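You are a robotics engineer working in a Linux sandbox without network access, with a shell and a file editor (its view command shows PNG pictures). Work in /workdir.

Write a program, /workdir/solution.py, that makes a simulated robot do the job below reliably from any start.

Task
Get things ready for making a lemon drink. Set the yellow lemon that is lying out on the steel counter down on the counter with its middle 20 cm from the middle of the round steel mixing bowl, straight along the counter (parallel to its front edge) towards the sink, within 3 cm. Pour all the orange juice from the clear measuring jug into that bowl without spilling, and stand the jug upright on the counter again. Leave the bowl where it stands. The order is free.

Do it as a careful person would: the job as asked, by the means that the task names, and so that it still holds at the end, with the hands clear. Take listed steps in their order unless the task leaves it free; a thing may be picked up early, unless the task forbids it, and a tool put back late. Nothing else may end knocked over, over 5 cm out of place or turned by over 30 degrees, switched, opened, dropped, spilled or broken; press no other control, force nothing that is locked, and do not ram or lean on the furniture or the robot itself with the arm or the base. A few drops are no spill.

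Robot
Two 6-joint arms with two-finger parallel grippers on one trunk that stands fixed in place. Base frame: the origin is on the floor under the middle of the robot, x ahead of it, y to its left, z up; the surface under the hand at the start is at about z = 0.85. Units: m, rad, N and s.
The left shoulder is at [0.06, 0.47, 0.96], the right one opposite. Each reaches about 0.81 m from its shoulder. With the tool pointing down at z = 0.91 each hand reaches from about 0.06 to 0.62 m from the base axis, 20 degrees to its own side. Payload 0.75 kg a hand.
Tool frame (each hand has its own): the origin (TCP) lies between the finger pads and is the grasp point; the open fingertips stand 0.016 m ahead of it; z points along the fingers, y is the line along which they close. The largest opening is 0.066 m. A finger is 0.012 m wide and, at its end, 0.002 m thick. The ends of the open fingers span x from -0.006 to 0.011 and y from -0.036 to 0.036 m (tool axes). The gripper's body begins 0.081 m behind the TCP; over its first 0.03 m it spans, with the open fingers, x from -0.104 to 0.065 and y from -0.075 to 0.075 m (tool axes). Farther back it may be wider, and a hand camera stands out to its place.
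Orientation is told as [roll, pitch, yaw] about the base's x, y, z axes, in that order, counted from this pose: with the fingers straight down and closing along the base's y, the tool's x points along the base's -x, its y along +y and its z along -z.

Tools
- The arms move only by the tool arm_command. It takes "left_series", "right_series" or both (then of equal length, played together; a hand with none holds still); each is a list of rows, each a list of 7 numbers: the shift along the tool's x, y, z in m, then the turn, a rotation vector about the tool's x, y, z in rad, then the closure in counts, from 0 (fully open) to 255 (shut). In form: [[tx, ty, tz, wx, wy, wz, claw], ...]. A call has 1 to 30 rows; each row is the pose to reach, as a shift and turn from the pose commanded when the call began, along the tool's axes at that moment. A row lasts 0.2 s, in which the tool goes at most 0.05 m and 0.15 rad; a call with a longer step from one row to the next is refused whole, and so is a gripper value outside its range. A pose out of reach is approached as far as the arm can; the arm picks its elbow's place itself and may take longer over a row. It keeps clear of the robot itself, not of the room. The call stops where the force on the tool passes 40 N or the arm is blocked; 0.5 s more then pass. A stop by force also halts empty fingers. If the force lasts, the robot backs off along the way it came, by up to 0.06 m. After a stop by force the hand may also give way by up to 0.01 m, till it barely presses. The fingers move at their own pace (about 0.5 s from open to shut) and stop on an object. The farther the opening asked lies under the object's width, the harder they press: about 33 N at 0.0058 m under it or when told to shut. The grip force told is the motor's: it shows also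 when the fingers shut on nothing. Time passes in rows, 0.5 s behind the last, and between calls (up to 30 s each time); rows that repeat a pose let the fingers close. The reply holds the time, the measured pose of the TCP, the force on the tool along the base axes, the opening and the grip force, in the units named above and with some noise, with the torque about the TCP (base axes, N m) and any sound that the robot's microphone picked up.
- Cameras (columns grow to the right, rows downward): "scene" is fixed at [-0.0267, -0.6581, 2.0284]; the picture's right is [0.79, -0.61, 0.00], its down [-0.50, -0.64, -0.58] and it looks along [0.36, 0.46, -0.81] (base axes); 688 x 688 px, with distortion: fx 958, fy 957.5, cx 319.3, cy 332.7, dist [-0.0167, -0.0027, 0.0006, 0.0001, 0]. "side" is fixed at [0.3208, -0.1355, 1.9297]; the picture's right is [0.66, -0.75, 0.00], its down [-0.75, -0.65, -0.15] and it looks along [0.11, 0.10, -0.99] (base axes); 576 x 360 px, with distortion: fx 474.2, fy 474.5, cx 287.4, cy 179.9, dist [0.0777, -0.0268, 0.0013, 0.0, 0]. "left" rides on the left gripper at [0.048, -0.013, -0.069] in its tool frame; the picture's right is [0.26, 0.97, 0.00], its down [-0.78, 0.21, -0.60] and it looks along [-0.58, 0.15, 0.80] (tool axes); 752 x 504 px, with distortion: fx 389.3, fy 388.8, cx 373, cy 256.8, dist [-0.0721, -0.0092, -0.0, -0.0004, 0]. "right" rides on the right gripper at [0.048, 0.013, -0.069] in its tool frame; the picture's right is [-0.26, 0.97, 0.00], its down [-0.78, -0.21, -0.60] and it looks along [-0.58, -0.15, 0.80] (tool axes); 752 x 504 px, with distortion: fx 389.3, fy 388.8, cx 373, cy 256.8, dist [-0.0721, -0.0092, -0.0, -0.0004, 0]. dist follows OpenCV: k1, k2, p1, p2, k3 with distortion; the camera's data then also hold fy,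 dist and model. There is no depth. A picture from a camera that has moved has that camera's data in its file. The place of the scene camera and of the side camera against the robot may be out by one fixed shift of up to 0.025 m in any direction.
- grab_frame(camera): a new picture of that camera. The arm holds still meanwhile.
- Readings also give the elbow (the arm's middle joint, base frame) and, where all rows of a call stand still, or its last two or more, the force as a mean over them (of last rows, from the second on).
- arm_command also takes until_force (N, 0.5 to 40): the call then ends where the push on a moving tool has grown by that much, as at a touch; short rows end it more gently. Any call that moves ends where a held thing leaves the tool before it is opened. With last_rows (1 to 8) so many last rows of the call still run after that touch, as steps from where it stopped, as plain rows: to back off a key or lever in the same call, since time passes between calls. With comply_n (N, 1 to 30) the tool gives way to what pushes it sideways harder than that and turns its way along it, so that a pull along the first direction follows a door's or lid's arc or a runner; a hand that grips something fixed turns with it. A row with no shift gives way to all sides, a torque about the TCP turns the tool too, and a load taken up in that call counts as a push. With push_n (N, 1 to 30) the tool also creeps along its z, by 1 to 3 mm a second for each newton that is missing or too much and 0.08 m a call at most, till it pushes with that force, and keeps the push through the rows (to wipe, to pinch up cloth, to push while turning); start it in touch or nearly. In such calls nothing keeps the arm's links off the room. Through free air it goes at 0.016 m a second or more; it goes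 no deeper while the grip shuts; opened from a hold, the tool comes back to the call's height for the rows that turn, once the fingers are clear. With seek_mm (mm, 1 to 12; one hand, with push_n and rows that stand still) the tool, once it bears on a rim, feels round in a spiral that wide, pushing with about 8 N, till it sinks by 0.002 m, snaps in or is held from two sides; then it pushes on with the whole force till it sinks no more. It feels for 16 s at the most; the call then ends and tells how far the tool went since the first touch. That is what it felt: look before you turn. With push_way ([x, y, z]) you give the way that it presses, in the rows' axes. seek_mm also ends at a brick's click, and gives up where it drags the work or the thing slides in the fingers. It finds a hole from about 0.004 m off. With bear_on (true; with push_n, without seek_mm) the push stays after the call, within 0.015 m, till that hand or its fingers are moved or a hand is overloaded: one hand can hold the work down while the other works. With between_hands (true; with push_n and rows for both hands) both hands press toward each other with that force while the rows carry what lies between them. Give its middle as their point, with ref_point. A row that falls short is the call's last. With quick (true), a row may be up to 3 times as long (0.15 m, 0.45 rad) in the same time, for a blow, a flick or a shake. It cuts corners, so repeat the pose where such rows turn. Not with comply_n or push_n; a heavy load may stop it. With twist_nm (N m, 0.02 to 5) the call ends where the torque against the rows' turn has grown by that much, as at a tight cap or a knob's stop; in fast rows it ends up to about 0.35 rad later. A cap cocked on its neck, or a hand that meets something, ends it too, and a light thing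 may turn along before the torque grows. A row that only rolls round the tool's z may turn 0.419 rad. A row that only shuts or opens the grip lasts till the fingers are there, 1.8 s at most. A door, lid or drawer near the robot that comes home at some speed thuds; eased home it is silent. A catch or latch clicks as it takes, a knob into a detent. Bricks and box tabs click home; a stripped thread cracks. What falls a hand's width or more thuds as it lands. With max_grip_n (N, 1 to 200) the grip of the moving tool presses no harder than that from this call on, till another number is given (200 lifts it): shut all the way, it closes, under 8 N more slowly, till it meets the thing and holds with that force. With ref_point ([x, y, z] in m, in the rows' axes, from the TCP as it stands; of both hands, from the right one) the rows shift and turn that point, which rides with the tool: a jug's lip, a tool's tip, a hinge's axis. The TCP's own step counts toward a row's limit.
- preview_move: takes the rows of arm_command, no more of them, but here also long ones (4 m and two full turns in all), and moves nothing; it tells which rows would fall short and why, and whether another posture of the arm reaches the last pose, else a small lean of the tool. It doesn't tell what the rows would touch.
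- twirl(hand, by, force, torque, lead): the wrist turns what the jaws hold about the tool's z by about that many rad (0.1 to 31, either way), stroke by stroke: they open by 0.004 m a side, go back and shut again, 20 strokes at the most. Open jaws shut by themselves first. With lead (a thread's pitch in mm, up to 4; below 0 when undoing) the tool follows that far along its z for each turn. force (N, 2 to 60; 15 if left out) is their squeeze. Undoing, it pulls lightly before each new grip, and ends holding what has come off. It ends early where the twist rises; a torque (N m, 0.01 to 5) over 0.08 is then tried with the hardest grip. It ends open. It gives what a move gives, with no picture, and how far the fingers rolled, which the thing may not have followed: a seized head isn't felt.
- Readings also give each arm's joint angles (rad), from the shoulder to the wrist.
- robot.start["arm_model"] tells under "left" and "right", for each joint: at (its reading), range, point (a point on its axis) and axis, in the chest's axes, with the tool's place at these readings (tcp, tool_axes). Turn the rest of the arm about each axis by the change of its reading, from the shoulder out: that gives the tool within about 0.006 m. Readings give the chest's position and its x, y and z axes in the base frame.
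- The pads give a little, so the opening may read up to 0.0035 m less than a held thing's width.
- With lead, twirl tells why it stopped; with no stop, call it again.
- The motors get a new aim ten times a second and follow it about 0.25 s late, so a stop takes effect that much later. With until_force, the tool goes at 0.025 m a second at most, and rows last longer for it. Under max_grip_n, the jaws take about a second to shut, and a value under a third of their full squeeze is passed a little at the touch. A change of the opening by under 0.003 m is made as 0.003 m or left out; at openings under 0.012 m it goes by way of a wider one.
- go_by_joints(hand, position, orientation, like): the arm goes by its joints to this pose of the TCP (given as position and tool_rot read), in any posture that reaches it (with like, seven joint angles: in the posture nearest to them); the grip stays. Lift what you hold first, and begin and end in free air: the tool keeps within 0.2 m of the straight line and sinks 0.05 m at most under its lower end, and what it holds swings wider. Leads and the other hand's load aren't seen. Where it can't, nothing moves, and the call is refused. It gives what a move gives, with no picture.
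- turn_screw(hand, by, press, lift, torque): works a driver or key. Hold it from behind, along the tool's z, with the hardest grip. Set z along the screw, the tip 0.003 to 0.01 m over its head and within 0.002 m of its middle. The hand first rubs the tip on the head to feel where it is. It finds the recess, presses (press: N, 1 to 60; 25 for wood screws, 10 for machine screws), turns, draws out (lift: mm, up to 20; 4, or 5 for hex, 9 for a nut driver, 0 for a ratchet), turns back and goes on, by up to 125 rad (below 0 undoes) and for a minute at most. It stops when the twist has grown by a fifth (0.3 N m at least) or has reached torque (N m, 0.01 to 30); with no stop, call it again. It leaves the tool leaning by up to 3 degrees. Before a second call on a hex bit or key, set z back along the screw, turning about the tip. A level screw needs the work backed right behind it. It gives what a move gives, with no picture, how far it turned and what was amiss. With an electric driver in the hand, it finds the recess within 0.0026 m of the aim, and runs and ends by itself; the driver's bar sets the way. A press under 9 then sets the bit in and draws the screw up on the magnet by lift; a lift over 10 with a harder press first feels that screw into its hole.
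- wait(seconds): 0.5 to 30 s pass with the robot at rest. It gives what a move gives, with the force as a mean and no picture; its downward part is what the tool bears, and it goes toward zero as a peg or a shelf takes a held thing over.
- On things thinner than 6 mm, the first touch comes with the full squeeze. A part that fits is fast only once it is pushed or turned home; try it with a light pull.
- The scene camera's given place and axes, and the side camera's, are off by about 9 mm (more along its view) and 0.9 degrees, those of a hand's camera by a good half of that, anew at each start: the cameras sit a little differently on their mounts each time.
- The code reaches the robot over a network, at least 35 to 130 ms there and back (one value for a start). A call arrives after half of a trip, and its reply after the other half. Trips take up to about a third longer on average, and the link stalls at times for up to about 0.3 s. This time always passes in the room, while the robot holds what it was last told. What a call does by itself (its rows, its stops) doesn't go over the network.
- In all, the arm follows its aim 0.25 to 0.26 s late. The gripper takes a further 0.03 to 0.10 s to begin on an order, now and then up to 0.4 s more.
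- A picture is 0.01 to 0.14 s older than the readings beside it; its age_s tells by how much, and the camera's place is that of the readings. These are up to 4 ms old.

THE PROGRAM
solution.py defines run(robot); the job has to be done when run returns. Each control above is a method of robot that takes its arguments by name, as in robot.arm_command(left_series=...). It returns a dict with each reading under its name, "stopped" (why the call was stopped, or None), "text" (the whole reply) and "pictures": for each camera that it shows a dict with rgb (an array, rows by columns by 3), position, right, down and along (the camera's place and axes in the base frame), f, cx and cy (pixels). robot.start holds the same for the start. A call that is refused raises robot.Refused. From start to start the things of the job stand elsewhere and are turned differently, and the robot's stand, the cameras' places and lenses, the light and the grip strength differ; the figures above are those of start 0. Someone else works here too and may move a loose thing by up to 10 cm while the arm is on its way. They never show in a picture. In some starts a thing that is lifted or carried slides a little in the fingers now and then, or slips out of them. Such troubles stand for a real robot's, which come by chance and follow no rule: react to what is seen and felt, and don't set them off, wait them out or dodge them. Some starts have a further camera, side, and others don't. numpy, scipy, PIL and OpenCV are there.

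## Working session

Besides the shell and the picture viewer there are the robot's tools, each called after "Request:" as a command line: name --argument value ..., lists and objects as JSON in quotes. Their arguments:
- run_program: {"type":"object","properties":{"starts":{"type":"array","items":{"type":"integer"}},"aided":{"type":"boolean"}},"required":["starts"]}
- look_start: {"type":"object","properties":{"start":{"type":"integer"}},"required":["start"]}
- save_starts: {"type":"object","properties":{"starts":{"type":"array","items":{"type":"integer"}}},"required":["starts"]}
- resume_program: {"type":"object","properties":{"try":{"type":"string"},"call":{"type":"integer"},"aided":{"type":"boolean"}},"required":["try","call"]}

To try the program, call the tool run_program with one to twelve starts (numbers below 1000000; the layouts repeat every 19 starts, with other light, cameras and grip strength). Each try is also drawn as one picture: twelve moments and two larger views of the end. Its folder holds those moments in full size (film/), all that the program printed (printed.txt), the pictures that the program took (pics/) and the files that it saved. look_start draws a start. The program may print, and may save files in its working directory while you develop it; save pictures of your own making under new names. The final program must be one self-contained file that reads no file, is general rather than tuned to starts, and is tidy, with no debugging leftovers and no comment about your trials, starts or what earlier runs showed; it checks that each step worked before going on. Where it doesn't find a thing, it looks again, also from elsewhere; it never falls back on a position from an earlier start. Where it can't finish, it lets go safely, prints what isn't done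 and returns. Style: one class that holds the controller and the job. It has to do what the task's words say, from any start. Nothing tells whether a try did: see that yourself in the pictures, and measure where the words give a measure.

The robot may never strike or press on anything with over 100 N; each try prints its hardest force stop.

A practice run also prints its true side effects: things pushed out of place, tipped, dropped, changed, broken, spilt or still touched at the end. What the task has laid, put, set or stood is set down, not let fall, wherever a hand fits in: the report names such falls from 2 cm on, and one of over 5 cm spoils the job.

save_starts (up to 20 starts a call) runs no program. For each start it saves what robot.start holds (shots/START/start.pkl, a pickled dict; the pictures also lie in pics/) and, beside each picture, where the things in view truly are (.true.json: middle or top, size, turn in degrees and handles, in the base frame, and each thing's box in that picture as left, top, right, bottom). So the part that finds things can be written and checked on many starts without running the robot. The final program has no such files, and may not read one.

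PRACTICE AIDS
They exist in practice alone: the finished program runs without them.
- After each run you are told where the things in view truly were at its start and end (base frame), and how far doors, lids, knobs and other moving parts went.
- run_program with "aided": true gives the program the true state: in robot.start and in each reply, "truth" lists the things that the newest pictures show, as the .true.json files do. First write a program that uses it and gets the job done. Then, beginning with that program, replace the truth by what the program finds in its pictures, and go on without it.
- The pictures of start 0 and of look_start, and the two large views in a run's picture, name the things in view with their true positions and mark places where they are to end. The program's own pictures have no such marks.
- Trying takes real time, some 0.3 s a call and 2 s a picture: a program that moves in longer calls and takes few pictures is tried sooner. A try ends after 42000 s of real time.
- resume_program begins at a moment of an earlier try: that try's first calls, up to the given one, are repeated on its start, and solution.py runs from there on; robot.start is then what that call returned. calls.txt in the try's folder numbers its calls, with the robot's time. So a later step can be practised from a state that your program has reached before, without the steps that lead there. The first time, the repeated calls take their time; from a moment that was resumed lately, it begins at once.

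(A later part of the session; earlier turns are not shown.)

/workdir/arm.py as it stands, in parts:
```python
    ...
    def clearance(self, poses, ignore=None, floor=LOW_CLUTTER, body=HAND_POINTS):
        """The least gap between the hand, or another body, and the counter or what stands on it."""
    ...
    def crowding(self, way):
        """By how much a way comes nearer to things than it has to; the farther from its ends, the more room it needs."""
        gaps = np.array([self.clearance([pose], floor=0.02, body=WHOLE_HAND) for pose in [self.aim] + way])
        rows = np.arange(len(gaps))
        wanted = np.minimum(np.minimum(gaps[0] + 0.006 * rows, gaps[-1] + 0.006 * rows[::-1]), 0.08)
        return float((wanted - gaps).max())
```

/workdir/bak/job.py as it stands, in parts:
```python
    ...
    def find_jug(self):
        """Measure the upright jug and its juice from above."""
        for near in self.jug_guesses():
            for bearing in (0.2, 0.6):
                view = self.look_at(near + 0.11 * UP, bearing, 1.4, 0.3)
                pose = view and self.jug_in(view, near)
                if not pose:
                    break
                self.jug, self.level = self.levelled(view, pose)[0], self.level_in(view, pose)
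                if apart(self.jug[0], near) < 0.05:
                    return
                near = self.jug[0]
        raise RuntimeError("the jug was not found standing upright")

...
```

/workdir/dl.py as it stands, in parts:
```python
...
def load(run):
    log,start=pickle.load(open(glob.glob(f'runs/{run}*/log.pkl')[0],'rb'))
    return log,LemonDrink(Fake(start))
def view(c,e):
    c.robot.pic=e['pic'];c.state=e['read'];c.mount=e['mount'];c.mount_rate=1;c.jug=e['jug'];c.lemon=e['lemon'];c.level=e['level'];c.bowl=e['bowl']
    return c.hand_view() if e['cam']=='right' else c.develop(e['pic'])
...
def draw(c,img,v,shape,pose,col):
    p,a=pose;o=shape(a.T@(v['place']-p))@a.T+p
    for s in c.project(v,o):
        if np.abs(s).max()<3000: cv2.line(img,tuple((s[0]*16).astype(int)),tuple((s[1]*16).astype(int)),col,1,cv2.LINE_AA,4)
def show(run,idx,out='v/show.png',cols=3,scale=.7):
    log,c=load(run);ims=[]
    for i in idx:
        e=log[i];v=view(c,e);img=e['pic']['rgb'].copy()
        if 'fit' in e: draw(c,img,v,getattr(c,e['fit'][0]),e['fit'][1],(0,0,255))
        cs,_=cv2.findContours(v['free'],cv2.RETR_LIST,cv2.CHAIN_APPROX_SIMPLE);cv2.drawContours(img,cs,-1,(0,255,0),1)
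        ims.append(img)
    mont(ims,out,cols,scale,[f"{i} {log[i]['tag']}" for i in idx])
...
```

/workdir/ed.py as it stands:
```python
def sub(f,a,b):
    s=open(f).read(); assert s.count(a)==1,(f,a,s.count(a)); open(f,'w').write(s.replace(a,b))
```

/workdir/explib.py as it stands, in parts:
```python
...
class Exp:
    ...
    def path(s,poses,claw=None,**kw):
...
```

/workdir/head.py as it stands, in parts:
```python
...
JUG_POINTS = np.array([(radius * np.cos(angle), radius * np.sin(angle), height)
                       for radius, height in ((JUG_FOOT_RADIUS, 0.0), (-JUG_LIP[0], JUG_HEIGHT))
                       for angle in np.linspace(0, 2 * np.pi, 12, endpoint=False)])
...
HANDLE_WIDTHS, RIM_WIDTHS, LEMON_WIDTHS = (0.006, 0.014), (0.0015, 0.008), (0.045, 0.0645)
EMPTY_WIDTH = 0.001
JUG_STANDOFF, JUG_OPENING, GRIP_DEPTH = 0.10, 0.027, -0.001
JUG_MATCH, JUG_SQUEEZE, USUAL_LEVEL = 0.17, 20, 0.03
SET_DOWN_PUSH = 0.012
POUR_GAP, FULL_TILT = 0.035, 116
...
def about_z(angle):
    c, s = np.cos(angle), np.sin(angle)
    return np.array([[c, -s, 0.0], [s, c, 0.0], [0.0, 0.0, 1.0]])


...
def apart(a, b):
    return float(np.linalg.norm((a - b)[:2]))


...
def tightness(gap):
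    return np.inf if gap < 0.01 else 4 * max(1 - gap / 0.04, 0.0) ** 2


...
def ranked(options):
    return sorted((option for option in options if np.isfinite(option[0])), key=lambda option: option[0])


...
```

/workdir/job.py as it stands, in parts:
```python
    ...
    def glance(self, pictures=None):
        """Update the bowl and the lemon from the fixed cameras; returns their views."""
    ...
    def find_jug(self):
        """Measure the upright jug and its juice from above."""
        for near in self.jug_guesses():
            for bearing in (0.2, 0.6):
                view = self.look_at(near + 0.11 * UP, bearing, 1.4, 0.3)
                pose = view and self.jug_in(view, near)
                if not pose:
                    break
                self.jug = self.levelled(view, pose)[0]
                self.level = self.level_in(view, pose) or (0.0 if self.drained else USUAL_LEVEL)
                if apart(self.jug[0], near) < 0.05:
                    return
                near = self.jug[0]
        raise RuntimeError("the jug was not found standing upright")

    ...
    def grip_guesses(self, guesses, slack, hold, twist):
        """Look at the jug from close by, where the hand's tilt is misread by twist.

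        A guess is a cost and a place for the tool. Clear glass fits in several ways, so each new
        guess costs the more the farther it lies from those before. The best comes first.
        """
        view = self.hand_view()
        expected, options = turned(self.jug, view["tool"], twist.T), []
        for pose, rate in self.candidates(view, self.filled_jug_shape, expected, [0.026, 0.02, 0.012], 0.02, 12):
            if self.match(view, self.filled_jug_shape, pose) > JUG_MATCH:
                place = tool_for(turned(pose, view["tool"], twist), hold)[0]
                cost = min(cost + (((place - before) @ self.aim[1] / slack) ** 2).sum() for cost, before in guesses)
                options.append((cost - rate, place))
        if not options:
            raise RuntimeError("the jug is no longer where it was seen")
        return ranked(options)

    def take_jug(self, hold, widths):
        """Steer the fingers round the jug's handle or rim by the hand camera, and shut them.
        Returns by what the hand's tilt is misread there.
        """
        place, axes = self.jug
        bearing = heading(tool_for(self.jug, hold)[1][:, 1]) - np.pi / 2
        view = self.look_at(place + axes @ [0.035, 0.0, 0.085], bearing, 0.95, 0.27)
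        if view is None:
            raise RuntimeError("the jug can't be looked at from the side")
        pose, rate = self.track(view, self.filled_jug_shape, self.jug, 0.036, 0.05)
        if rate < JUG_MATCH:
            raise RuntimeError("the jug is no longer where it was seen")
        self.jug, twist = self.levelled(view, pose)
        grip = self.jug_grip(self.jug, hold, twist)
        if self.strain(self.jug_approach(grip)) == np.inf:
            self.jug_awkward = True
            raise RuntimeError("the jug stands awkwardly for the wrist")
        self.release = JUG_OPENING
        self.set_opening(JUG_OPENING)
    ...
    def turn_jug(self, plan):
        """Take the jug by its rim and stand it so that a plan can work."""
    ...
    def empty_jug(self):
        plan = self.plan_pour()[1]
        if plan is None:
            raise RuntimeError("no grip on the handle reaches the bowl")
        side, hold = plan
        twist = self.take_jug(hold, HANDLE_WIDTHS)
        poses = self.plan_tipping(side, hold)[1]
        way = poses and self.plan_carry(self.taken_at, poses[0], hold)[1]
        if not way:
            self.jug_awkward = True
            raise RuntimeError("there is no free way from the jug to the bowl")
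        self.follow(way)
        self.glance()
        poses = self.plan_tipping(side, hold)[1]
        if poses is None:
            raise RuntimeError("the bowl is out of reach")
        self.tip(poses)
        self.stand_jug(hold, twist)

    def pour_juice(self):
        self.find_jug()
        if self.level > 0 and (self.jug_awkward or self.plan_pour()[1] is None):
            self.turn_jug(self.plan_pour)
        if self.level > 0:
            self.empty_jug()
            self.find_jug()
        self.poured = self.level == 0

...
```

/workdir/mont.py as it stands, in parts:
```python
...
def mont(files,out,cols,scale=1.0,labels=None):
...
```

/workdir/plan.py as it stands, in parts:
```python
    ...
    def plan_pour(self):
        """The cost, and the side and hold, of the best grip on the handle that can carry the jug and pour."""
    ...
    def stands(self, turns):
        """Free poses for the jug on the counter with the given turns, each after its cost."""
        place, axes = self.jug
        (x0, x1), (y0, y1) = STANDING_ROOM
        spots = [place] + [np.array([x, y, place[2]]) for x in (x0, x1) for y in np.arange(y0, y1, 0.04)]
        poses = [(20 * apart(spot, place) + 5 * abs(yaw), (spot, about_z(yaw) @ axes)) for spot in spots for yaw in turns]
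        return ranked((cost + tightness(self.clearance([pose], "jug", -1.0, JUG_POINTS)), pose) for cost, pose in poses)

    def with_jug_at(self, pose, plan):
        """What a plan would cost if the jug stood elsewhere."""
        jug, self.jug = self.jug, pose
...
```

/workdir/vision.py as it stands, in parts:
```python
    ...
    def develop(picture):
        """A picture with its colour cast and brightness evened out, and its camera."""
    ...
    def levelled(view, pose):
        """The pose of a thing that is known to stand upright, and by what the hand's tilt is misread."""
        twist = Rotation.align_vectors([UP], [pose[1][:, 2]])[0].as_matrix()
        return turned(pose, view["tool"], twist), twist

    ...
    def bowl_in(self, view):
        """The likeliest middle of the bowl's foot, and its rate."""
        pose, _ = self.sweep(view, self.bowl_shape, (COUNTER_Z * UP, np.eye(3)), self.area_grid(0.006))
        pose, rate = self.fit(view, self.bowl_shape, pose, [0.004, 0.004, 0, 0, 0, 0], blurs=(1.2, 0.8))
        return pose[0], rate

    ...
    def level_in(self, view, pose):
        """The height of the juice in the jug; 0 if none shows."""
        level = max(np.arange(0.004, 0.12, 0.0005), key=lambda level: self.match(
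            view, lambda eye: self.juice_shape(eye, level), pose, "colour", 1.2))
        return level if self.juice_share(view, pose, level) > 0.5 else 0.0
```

```bash
cd /workdir && cat a.txt b.txt
```

```text
025_start39 2 true 0.47 0.47/3 0.47/0 0.46/1 0.10/114 0.13/98 0.14/90
025_start39 3 true 0.34 0.18/32! 0.14/57 0.14/77 0.14/67 0.17/69 0.14/119
025_start39 4 true 0.35 0.11/45 0.08/47 0.10/48 0.05/91 0.06/96 0.04/96
025_start66 2 true 0.41 0.41/0 0.40/4 0.10/70 0.07/50 0.16/70 0.09/121
025_start66 3 true 0.34 0.12/37 0.13/71 0.12/55 0.12/75 0.23/125! 0.05/94
025_start66 4 true 0.33 0.24/15! 0.15/51 0.10/68 0.10/86 0.10/69 0.13/104
025_start75 2 true 0.42 0.42/0 0.42/1 0.10/49 0.18/59! 0.09/131 0.09/89
025_start75 3 true 0.27 0.26/45! 0.24/53! 0.13/54 0.20/81! 0.17/78! 0.18/92!
025_start75 4 true 0.31 0.14/11 0.15/70 0.14/58 0.09/70 0.08/118 0.06/80
025_start77 2 true 0.47 0.47/0 0.29/18! 0.14/48 0.12/52 0.17/85 0.17/89!
025_start77 3 true 0.35 0.16/51 0.28/52! 0.14/54 0.19/89! 0.06/104 0.33/131!
025_start77 4 true 0.36 0.22/45! 0.14/35 0.12/70 0.11/74 0.03/73 0.10/97
025_start79 2 true 0.40 0.40/0 0.39/1 0.20/33! 0.20/31! 0.13/108 0.06/95
025_start79 3 true 0.30 0.26/47! 0.12/43 0.17/56 0.18/63! 0.07/115 0.12/86
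025_start79 4 true 0.32 0.23/30! 0.15/48 0.15/49 0.08/94 0.11/111 0.08/95
025_start81 2 true 0.45 0.44/2 0.45/1 0.09/49 0.12/56 0.08/96 0.10/102
025_start81 3 true 0.32 0.29/36! 0.26/42! 0.27/59! 0.23/95! 0.03/117 0.17/114
025_start81 4 true 0.35 0.32/4 0.22/37! 0.13/69 0.04/107 0.09/93 0.09/86
025_start62 2 true 0.44 0.44/1 0.18/36! 0.13/49 0.14/78 0.10/76 0.07/109
025_start62 3 true 0.31 0.31/37! 0.14/38 0.04/59 0.04/72 0.16/90 0.27/110!
025_start62 4 true 0.34 0.24/53! 0.14/44 0.05/46 0.04/79 0.14/114 0.22/98!
025_start67 2 true 0.42 0.41/1 0.41/0 0.16/21 0.12/78 0.11/76 0.07/109
025_start67 3 true 0.25 0.17/52 0.16/62 0.16/61 0.14/76 0.13/113 0.14/83
025_start67 4 true 0.36 0.19/23! 0.10/82 0.14/54 0.10/59 0.08/80 0.03/85
025_start76 2 true 0.35 0.35/0 0.15/80 0.27/9 0.19/56! 0.12/81 0.10/87
025_start76 3 true 0.23 0.12/38 0.15/39 0.20/56! 0.10/99 0.13/87 0.21/129!
025_start76 4 true 0.35 0.21/20! 0.10/44 0.15/44 0.03/67 0.11/87 0.08/85
025_start78 2 true 0.35 0.35/1 0.11/55 0.35/0 0.05/98 0.13/71 0.09/67
025_start78 3 true 0.31 0.11/46 0.10/63 0.12/68 0.20/74! 0.11/96 0.19/118!
025_start78 4 true 0.34 0.17/30 0.14/56 0.07/71 0.02/75 0.01/101 0.08/115
025_start80 2 true 0.34 0.34/0 0.33/0 0.33/0 0.09/78 0.22/111! 0.10/127
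025_start80 3 true 0.38 0.24/17! 0.11/48 0.14/77 0.08/75 0.12/102 0.17/110
025_start80 4 true 0.31 0.33/11 0.11/43 0.13/48 0.06/100 0.09/68 0.09/92
025_start82 2 true 0.38 0.38/0 0.34/17! 0.22/33! 0.14/106 0.10/66 0.08/80
025_start82 3 true 0.23 0.26/9 0.22/49! 0.13/51 0.16/92 0.19/98! 0.13/124
025_start82 4 true 0.32 0.25/37! 0.12/30 0.11/42 0.04/72 0.11/115 0.05/104
```

```bash
cd /workdir && cat > t30.py <<'E'
from dl import *
ims=[];labs=[]
for run in sorted(glob.glob(f'runs/{sys.argv[1]}*')):
    log,c=load(run[5:])
    for i in (3,4):
        e=log[i];v=view(c,e);img=e['pic']['rgb'].copy()
        draw(c,img,v,getattr(c,e['fit'][0]),e['fit'][1],(0,0,255));ims.append(img);labs.append(f'{run[5:]} {i}')
mont(ims,'v/show.png',4,.55,labs)
E
python3 t30.py 025
```

```text
(no output)
```

View /workdir/v/show.png

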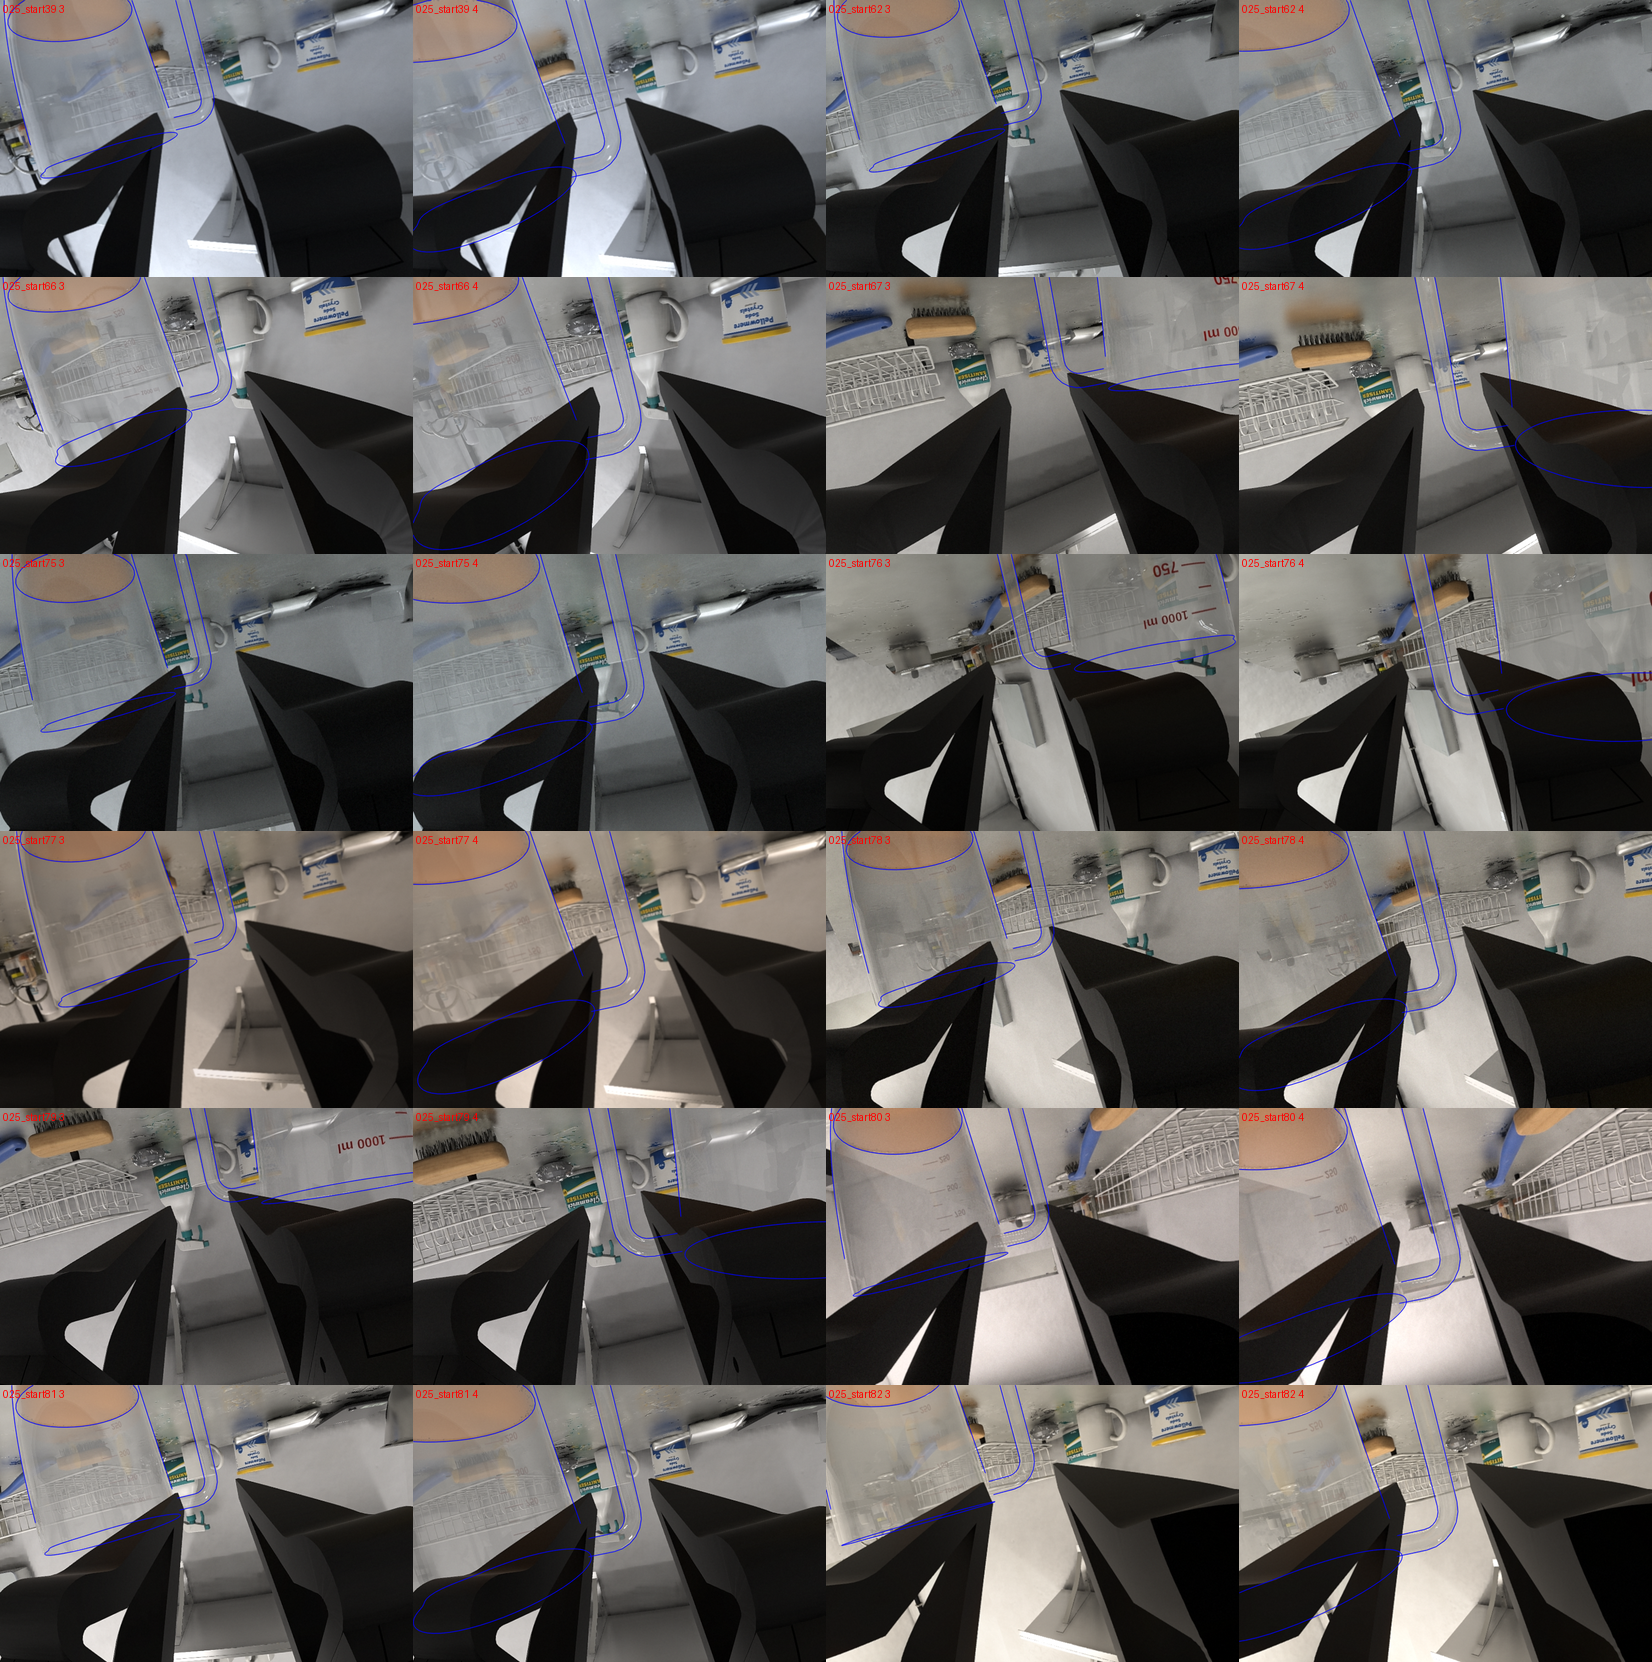

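```bash
cd /workdir && grep -h "track filled_jug_shape" runs/018*/dev.txt runs/02[2-5]*/dev.txt | sed 's/.*rate //' | cut -c1-4 | sort | uniq -c | tr '\n' ' '; echo; cat > t31.py <<'E'
from dl import *
import json,os
from PIL import Image
def pic(f):
    j=json.load(open(f[:-4]+'.json'));j['rgb']=np.array(Image.open(f).convert('RGB'));return j
log,c=load('025_start39')
for d in sorted(glob.glob('runs/026*')):
    out=[]
    for cam in('scene','side'):
        first=None;o=[]
        for f in sorted(glob.glob(d+f'/pics/*_{cam}.png')):
            p,r=c.bowl_in(c.develop(pic(f)));first=p if first is None else first
            o.append(f"{os.path.basename(f)[:3]}:{r:.2f}/{apart(p,first)*1000:.0f}")
        out.append(cam+' '+' '.join(o))
    print(d[5:],' | '.join(out),flush=True)
E
python3 t31.py
```

```text
      1 0.33       3 0.34       2 0.35       1 0.37       1 0.38       1 0.39       2 0.40       3 0.41       6 0.42       1 0.43       4 0.44       1 0.45       2 0.46       3 0.47       1 0.48       1 0.50 
026_start102 scene 000:0.38/0 004:0.38/0 034:0.27/0 067:0.28/1 084:0.40/0 121:0.39/0 | side 000:0.50/0 005:0.50/0 035:0.50/0 068:0.50/0 085:0.50/0 122:0.50/0
026_start103 scene 000:0.37/0 003:0.37/0 034:0.33/7 063:0.33/2 080:0.39/1 108:0.39/0 | side 000:0.36/0 004:0.35/0 035:0.36/0 064:0.37/0 081:0.37/0 109:0.37/0
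026_start104 scene 000:0.36/0 004:0.36/0 032:0.37/0 062:0.38/0 078:0.37/0 103:0.36/0 | side 000:0.48/0 005:0.48/0 033:0.48/0 063:0.49/0 079:0.49/0 104:0.49/0
026_start106 scene 000:0.36/0 004:0.37/0 041:0.19/73 071:0.21/2 089:0.39/0 112:0.39/0 | side 000:0.48/0 005:0.48/0 042:0.48/0 072:0.49/0 090:0.50/0 113:0.50/0
026_start107 scene 000:0.26/0 004:0.25/0 032:0.26/0 062:0.27/1 078:0.26/1 106:0.26/1 | side 000:0.53/0 005:0.52/0 033:0.53/0 063:0.52/0 079:0.53/0 107:0.53/0
026_start108 scene 000:0.36/0 004:0.21/0 068:0.30/0 097:0.36/0 112:0.40/0 136:0.40/0 | side 000:0.46/0 005:0.46/0 069:0.46/0 098:0.48/0 113:0.49/0 137:0.49/0
026_start109 scene 000:0.35/0 003:0.34/0 013:0.35/0 048:0.35/0 110:0.34/0 136:0.36/0 152:0.35/0 | side 000:0.38/0 004:0.38/0 014:0.38/0 049:0.39/0 111:0.37/0 137:0.38/0 153:0.40/0
026_start110 scene 000:0.34/0 004:0.34/0 031:0.34/0 061:0.36/1 077:0.36/1 108:0.35/1 | side 000:0.45/0 005:0.38/0 032:0.40/0 062:0.39/1 078:0.46/0 109:0.46/0
026_start111 scene 000:0.40/0 004:0.33/1 032:0.34/0 062:0.37/0 078:0.43/0 114:0.43/0 | side 000:0.47/0 005:0.47/0 033:0.46/0 063:0.49/0 079:0.49/0 115:0.50/0
026_start112 scene 000:0.25/0 003:0.25/0 034:0.25/6 063:0.25/6 079:0.26/0 106:0.25/0 | side 000:0.50/0 004:0.43/0 035:0.40/0 064:0.42/0 080:0.51/0 107:0.51/0
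```

```bash
cd /workdir && n=0; m=0; for d in shots/* runs/*; do if [ -d $d/pics ]; then if ls $d/pics | grep -q side; then n=$((n+1)); else m=$((m+1)); echo -n "$d "; fi; fi; done; echo; echo with $n without $m
```

```text
runs/019_start62 runs/021_start62 runs/023_start73 
with 106 without 3
```

```bash
cd /workdir && python3 - <<'E'
from ed import sub
sub('head.py','JUG_MATCH, JUG_SQUEEZE, USUAL_LEVEL = 0.17, 20, 0.03\n','WHOLE_JUG_MATCH, PART_JUG_MATCH = 0.25, 0.17\n')
sub('head.py','JUG_STANDOFF, JUG_OPENING, GRIP_DEPTH = 0.10, 0.027, -0.001\n','JUG_STANDOFF, JUG_OPENING, JUG_SQUEEZE, GRIP_DEPTH = 0.10, 0.027, 20, -0.001\n')
sub('job.py','pose) > JUG_MATCH:','pose) > PART_JUG_MATCH:')
sub('job.py','if rate < JUG_MATCH:','if rate < WHOLE_JUG_MATCH:')
sub('job.py','''                self.jug = self.levelled(view, pose)[0]
                self.level = self.level_in(view, pose) or (0.0 if self.drained else USUAL_LEVEL)
''','''                self.jug, self.level = self.levelled(view, pose)[0], self.level_in(view, pose)
''')
sub('job.py','''        if self.level > 0 and (self.jug_awkward or self.plan_pour()[1] is None):
            self.turn_jug(self.plan_pour)
        if self.level > 0:
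            self.empty_jug()
''','''        if self.level > 0 or not self.drained:
            if self.jug_awkward or self.plan_pour()[1] is None:
                self.turn_jug(self.plan_pour)
            self.empty_jug()
''')
sub('job.py','''        twist = self.take_jug(hold, HANDLE_WIDTHS)
''','''        twist = self.take_jug(hold, HANDLE_WIDTHS)
        self.glance()
''')
sub('arm.py','''        """By how much a way comes nearer to things than it has to; the farther from its ends, the more room it needs."""''','''        """By how much a way comes too near to things; the farther from its ends, the more room it needs."""''')
sub('plan.py','''        poses = [(20 * apart(spot, place) + 5 * abs(yaw), (spot, about_z(yaw) @ axes)) for spot in spots for yaw in turns]
        return ranked((cost + tightness(self.clearance([pose], "jug", -1.0, JUG_POINTS)), pose) for cost, pose in poses)
''','''        poses = [(20 * apart(spot, place) + 5 * abs(yaw), (spot, about_z(yaw) @ axes))
                 for spot in spots for yaw in turns]
        return ranked((cost + tightness(self.clearance([pose], "jug", -1.0, JUG_POINTS)), pose)
                      for cost, pose in poses)
''')
E
cat > noside.py <<'E'

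_run = run
def run(robot):
    robot.start["pictures"].pop("side", None)
    _run(robot)
E
./build.sh dev.py noside.py && echo ok
```

```text
ok
```

Request:
run_program --starts '[114,115,116,117,118,119,120,121,122,123]' --aided true

```text
start 114: the program ran to its end; ended at 203 s after 108 calls; force stops 0; side effects: none; picture: runs/027_start114/film.png
truly, at the start (base frame, m): lemon middle [0.372, -0.073, 0.878], turned -173.0 degrees; steel counter top top [0.625, -0.38, 0.85], turned -90.0 degrees; printed measuring jug middle [0.512, -0.251, 0.922], turned -142.0 degrees; steel mixing bowl middle [0.486, 0.18, 0.912], turned -90.0 degrees; nail brush middle [0.56, -0.45, 0.867], turned -102.0 degrees; scouring pad middle [0.6, 0.42, 0.855]; dish brush middle [0.57, -0.64, 0.87], turned -86.0 degrees
truly, at the end (base frame, m): lemon middle [0.495, -0.011, 0.878], turned -129.0 degrees; steel counter top top [0.625, -0.38, 0.85], turned -90.0 degrees; printed measuring jug middle [0.512, -0.242, 0.922], turned -143.0 degrees; steel mixing bowl middle [0.486, 0.18, 0.912], turned -90.0 degrees; scouring pad middle [0.6, 0.42, 0.855]
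truly, parts that move: kitchen scale tare button slides from 0 (shut) to 2 (open) mm: -0 at the start, -0 to -0 on the way, -0 at the end; first fridge door turns from 0 (shut) to 105 (open) degrees: 0 at the start, 0 to 0 on the way, 0 at the end

start 115: the program ran to its end; ended at 195 s after 95 calls; force stops 0; side effects: none; picture: runs/027_start115/film.png
truly, at the start (base frame, m): lemon middle [0.314, -0.042, 0.878], turned -102.0 degrees; steel counter top top [0.625, -0.33, 0.85], turned -90.0 degrees; printed measuring jug middle [0.323, -0.283, 0.922], turned 72.0 degrees; steel mixing bowl middle [0.471, 0.209, 0.912], turned -90.0 degrees; nail brush middle [0.543, -0.4, 0.867], turned -102.0 degrees; dish brush middle [0.553, -0.59, 0.87], turned -86.0 degrees; scouring pad middle [0.6, 0.47, 0.855]
truly, at the end (base frame, m): lemon middle [0.476, 0.009, 0.878], turned -132.0 degrees; steel counter top top [0.625, -0.33, 0.85], turned -90.0 degrees; printed measuring jug middle [0.321, -0.279, 0.922], turned 71.0 degrees; steel mixing bowl middle [0.471, 0.209, 0.912], turned -90.0 degrees; scouring pad middle [0.6, 0.47, 0.855]
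truly, parts that move: kitchen scale tare button slides from 0 (shut) to 2 (open) mm: -0 at the start, -0 to -0 on the way, -0 at the end; fridge power switch turns from -9 (shut) to 9 (open) degrees: 9 at the start, 9 to 9 on the way, 9 at the end; fridge thermostat dial turns from -60 (shut) to 60 (open) degrees: 0 at the start, 0 to 0 on the way, 0 at the end; first fridge door turns from 0 (shut) to 105 (open) degrees: 0 at the start, 0 to 0 on the way, 0 at the end

start 116: the program ran to its end; ended at 199 s after 98 calls; force stops 0; side effects: none; picture: runs/027_start116/film.png
truly, at the start (base frame, m): lemon middle [0.369, -0.124, 0.878], turned -46.0 degrees; steel counter top top [0.625, -0.43, 0.85], turned -90.0 degrees; printed measuring jug middle [0.345, -0.326, 0.922], turned 50.0 degrees; steel mixing bowl middle [0.487, 0.105, 0.912], turned -90.0 degrees; scouring pad middle [0.6, 0.37, 0.855]
truly, at the end (base frame, m): lemon middle [0.501, -0.091, 0.878], turned 48.0 degrees; steel counter top top [0.625, -0.43, 0.85], turned -90.0 degrees; printed measuring jug middle [0.339, -0.327, 0.922], turned 50.0 degrees; steel mixing bowl middle [0.487, 0.105, 0.912], turned -90.0 degrees; scouring pad middle [0.6, 0.37, 0.855]
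truly, parts that move: kitchen scale tare button slides from 0 (shut) to 2 (open) mm: -0 at the start, -0 to -0 on the way, -0 at the end; fridge power switch turns from -9 (shut) to 9 (open) degrees: 9 at the start, 9 to 9 on the way, 9 at the end; fridge thermostat dial turns from -60 (shut) to 60 (open) degrees: 0 at the start, 0 to 0 on the way, 0 at the end

start 117: the program ran to its end; ended at 290 s after 145 calls; force stops 0; side effects: none; picture: runs/027_start117/film.png
truly, at the start (base frame, m): lemon middle [0.329, -0.076, 0.878], turned -178.0 degrees; steel counter top top [0.625, -0.38, 0.85], turned -90.0 degrees; printed measuring jug middle [0.454, -0.226, 0.922], turned -79.0 degrees; steel mixing bowl middle [0.473, 0.159, 0.912], turned -90.0 degrees; nail brush middle [0.56, -0.45, 0.867], turned -102.0 degrees; scouring pad middle [0.6, 0.42, 0.855]; dish brush middle [0.57, -0.64, 0.87], turned -86.0 degrees
truly, at the end (base frame, m): lemon middle [0.47, -0.041, 0.878], turned -140.0 degrees; steel counter top top [0.625, -0.38, 0.85], turned -90.0 degrees; printed measuring jug middle [0.466, -0.251, 0.922], turned -84.0 degrees; steel mixing bowl middle [0.473, 0.159, 0.912], turned -90.0 degrees; scouring pad middle [0.6, 0.42, 0.855]
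truly, parts that move: first fridge door turns from 0 (shut) to 105 (open) degrees: 0 at the start, 0 to 0 on the way, 0 at the end; sanitiser bottle trigger turns from 0 (shut) to 20 (open) degrees: -0 at the start, -0 to -0 on the way, -0 at the end; kitchen scale tare button slides from 0 (shut) to 2 (open) mm: -0 at the start, -0 to -0 on the way, -0 at the end
   STOP 65.3 stopped in row 12 (right hand): the held thing left the tool; the commanded pose is now the measured one clock: 65.3 left_position: [0.3001, 0.4697, 1.1583] left_tool_rot: [-0.004, 0.005, -0.002] left_ft_force: [0.0, 0.3, -0.4] left_wrist_torque: [0.04, 0.01, 0.01] left_gripper_width: 0.066 left_grasp_force: 0.0 left_joint angles: [-0.002, -0.339, 0.0, 1.585, 0.003, 1.899, -0.003] left_elbow: [0.017, 0
pour_juice: what the hand holds has slid too far
lay_lemon: there is no free way for the lemon

start 118: the program ran to its end; ended at 198 s after 102 calls; force stops 0; side effects: none; picture: runs/027_start118/film.png
truly, at the start (base frame, m): lemon middle [0.32, -0.1, 0.878], turned -90.0 degrees; steel counter top top [0.625, -0.43, 0.85], turned -90.0 degrees; printed measuring jug middle [0.368, -0.459, 0.922], turned 10.0 degrees; steel mixing bowl middle [0.461, 0.087, 0.912], turned -90.0 degrees; scouring pad middle [0.6, 0.37, 0.855]
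truly, at the end (base frame, m): lemon middle [0.446, -0.107, 0.878], turned -100.0 degrees; steel counter top top [0.625, -0.43, 0.85], turned -90.0 degrees; printed measuring jug middle [0.366, -0.466, 0.922], turned 8.0 degrees; steel mixing bowl middle [0.461, 0.087, 0.912], turned -90.0 degrees; scouring pad middle [0.6, 0.37, 0.855]
truly, parts that move: kitchen scale tare button slides from 0 (shut) to 2 (open) mm: -0 at the start, -0 to -0 on the way, -0 at the end; first fridge door turns from 0 (shut) to 105 (open) degrees: 0 at the start, 0 to 0 on the way, 0 at the end

start 119: the program ran to its end; ended at 203 s after 101 calls; force stops 0; side effects: none; picture: runs/027_start119/film.png
truly, at the start (base frame, m): lemon middle [0.318, 0.014, 0.878], turned 171.0 degrees; steel counter top top [0.625, -0.28, 0.85], turned -90.0 degrees; printed measuring jug middle [0.38, -0.196, 0.922], turned 86.0 degrees; steel mixing bowl middle [0.473, 0.23, 0.912], turned -90.0 degrees; nail brush middle [0.56, -0.35, 0.867], turned -102.0 degrees; dish brush middle [0.57, -0.54, 0.87], turned -86.0 degrees; scouring pad middle [0.6, 0.52, 0.855]
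truly, at the end (base frame, m): lemon middle [0.474, 0.029, 0.878], turned -137.0 degrees; steel counter top top [0.625, -0.28, 0.85], turned -90.0 degrees; printed measuring jug middle [0.379, -0.197, 0.922], turned 85.0 degrees; steel mixing bowl middle [0.473, 0.23, 0.912], turned -90.0 degrees; scouring pad middle [0.6, 0.52, 0.855]
truly, parts that move: fridge thermostat dial turns from -60 (shut) to 60 (open) degrees: 0 at the start, 0 to 0 on the way, 0 at the end; first fridge door turns from 0 (shut) to 105 (open) degrees: 0 at the start, 0 to 0 on the way, 0 at the end; kitchen scale tare button slides from 0 (shut) to 2 (open) mm: -0 at the start, -0 to -0 on the way, -0 at the end

start 120: the program ran to its end; ended at 196 s after 94 calls; force stops 0; side effects: none; picture: runs/027_start120/film.png
truly, at the start (base frame, m): lemon middle [0.406, -0.094, 0.878], turned -123.0 degrees; steel counter top top [0.675, -0.38, 0.85], turned -90.0 degrees; printed measuring jug middle [0.439, -0.298, 0.922], turned 58.0 degrees; steel mixing bowl middle [0.506, 0.194, 0.912], turned -90.0 degrees; nail brush middle [0.61, -0.45, 0.867], turned -102.0 degrees
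truly, at the end (base frame, m): lemon middle [0.509, 0.008, 0.878], turned -134.0 degrees; steel counter top top [0.675, -0.38, 0.85], turned -90.0 degrees; printed measuring jug middle [0.437, -0.302, 0.922], turned 58.0 degrees; steel mixing bowl middle [0.506, 0.194, 0.912], turned -90.0 degrees
truly, parts that move: fridge power switch turns from -9 (shut) to 9 (open) degrees: 9 at the start, 9 to 9 on the way, 9 at the end; fridge thermostat dial turns from -60 (shut) to 60 (open) degrees: 0 at the start, 0 to 0 on the way, 0 at the end; first fridge door turns from 0 (shut) to 105 (open) degrees: 0 at the start, 0 to 0 on the way, 0 at the end; kitchen scale tare button slides from 0 (shut) to 2 (open) mm: -0 at the start, -0 to -0 on the way, -0 at the end

start 121: the program ran to its end; ended at 252 s after 124 calls; force stops 0; side effects: none; picture: runs/027_start121/film.png
truly, at the start (base frame, m): lemon middle [0.349, -0.094, 0.878], turned -27.0 degrees; steel counter top top [0.625, -0.38, 0.85], turned -90.0 degrees; printed measuring jug middle [0.412, -0.388, 0.922], turned -56.0 degrees; steel mixing bowl middle [0.481, 0.197, 0.912], turned -90.0 degrees; nail brush middle [0.55, -0.45, 0.867], turned -102.0 degrees; scouring pad middle [0.6, 0.42, 0.855]; dish brush middle [0.56, -0.64, 0.87], turned -86.0 degrees
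truly, at the end (base frame, m): lemon middle [0.481, -0.01, 0.878], turned 41.0 degrees; steel counter top top [0.625, -0.38, 0.85], turned -90.0 degrees; printed measuring jug middle [0.405, -0.387, 0.922], turned -64.0 degrees; steel mixing bowl middle [0.481, 0.197, 0.912], turned -90.0 degrees; scouring pad middle [0.6, 0.42, 0.855]
truly, parts that move: fridge thermostat dial turns from -60 (shut) to 60 (open) degrees: 0 at the start, 0 to 0 on the way, 0 at the end; kitchen scale tare button slides from 0 (shut) to 2 (open) mm: -0 at the start, -0 to -0 on the way, -0 at the end; sanitiser bottle trigger turns from 0 (shut) to 20 (open) degrees: -0 at the start, -0 to -0 on the way, -0 at the end
pour_juice: the jug is no longer where it was seen

start 122: the program ran to its end; ended at 190 s after 99 calls; force stops 0; side effects: none; picture: runs/027_start122/film.png
truly, at the start (base frame, m): lemon middle [0.402, -0.146, 0.878], turned 91.0 degrees; steel counter top top [0.625, -0.43, 0.85], turned -90.0 degrees; printed measuring jug middle [0.352, -0.397, 0.922], turned 9.0 degrees; steel mixing bowl middle [0.456, 0.093, 0.912], turned -90.0 degrees; scouring pad middle [0.6, 0.37, 0.855]
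truly, at the end (base frame, m): lemon middle [0.452, -0.114, 0.878], turned 46.0 degrees; steel counter top top [0.625, -0.43, 0.85], turned -90.0 degrees; printed measuring jug middle [0.352, -0.395, 0.922], turned 8.0 degrees; steel mixing bowl middle [0.456, 0.093, 0.912], turned -90.0 degrees; scouring pad middle [0.6, 0.37, 0.855]
truly, parts that move: kitchen scale tare button slides from 0 (shut) to 2 (open) mm: -0 at the start, -0 to -0 on the way, -0 at the end

start 123: the program ran to its end; ended at 209 s after 102 calls; force stops 1, the hardest at 40 N; side effects: none; picture: runs/027_start123/film.png
truly, at the start (base frame, m): lemon middle [0.436, -0.022, 0.878], turned -126.0 degrees; steel counter top top [0.675, -0.33, 0.85], turned -90.0 degrees; printed measuring jug middle [0.552, -0.202, 0.922], turned 61.0 degrees; steel mixing bowl middle [0.537, 0.207, 0.912], turned -90.0 degrees; nail brush middle [0.618, -0.4, 0.867], turned -102.0 degrees
truly, at the end (base frame, m): lemon middle [0.548, 0.009, 0.878], turned -134.0 degrees; steel counter top top [0.675, -0.33, 0.85], turned -90.0 degrees; printed measuring jug middle [0.546, -0.199, 0.922], turned 60.0 degrees; steel mixing bowl middle [0.537, 0.207, 0.912], turned -90.0 degrees
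truly, parts that move: kitchen scale tare button slides from 0 (shut) to 2 (open) mm: -0 at the start, -0 to -0 on the way, -0 at the end; sanitiser bottle trigger turns from 0 (shut) to 20 (open) degrees: -0 at the start, -0 to -0 on the way, -0 at the end; fridge power switch turns from -9 (shut) to 9 (open) degrees: 9 at the start, 9 to 9 on the way, 9 at the end; fridge thermostat dial turns from -60 (shut) to 60 (open) degrees: 0 at the start, 0 to 0 on the way, 0 at the end; first fridge door turns from 0 (shut) to 105 (open) degrees: 0 at the start, 0 to 0 on the way, 0 at the end
   STOP 75.4 stopped in row 1 (right hand): the force on the tool passed its limit at 40 N (the readings are from after the stop); the commanded pose is now the measured one clock: 75.4 left_position: [0.3005, 0.4699, 1.1579] left_tool_rot: [0.003, 0.007, 0.0] left_ft_force: [-0.6, -0.2, 0.4] left_wrist_torque: [-0.02, -0.02, 0.01] left_gripper_width: 0.0661 left_grasp_force: 0.0 left_joint angles: [0.003, -0.337, 0.0, 1.587, -0.003, 1.899, 0.002] left_elbow: [0.0171, 0
```

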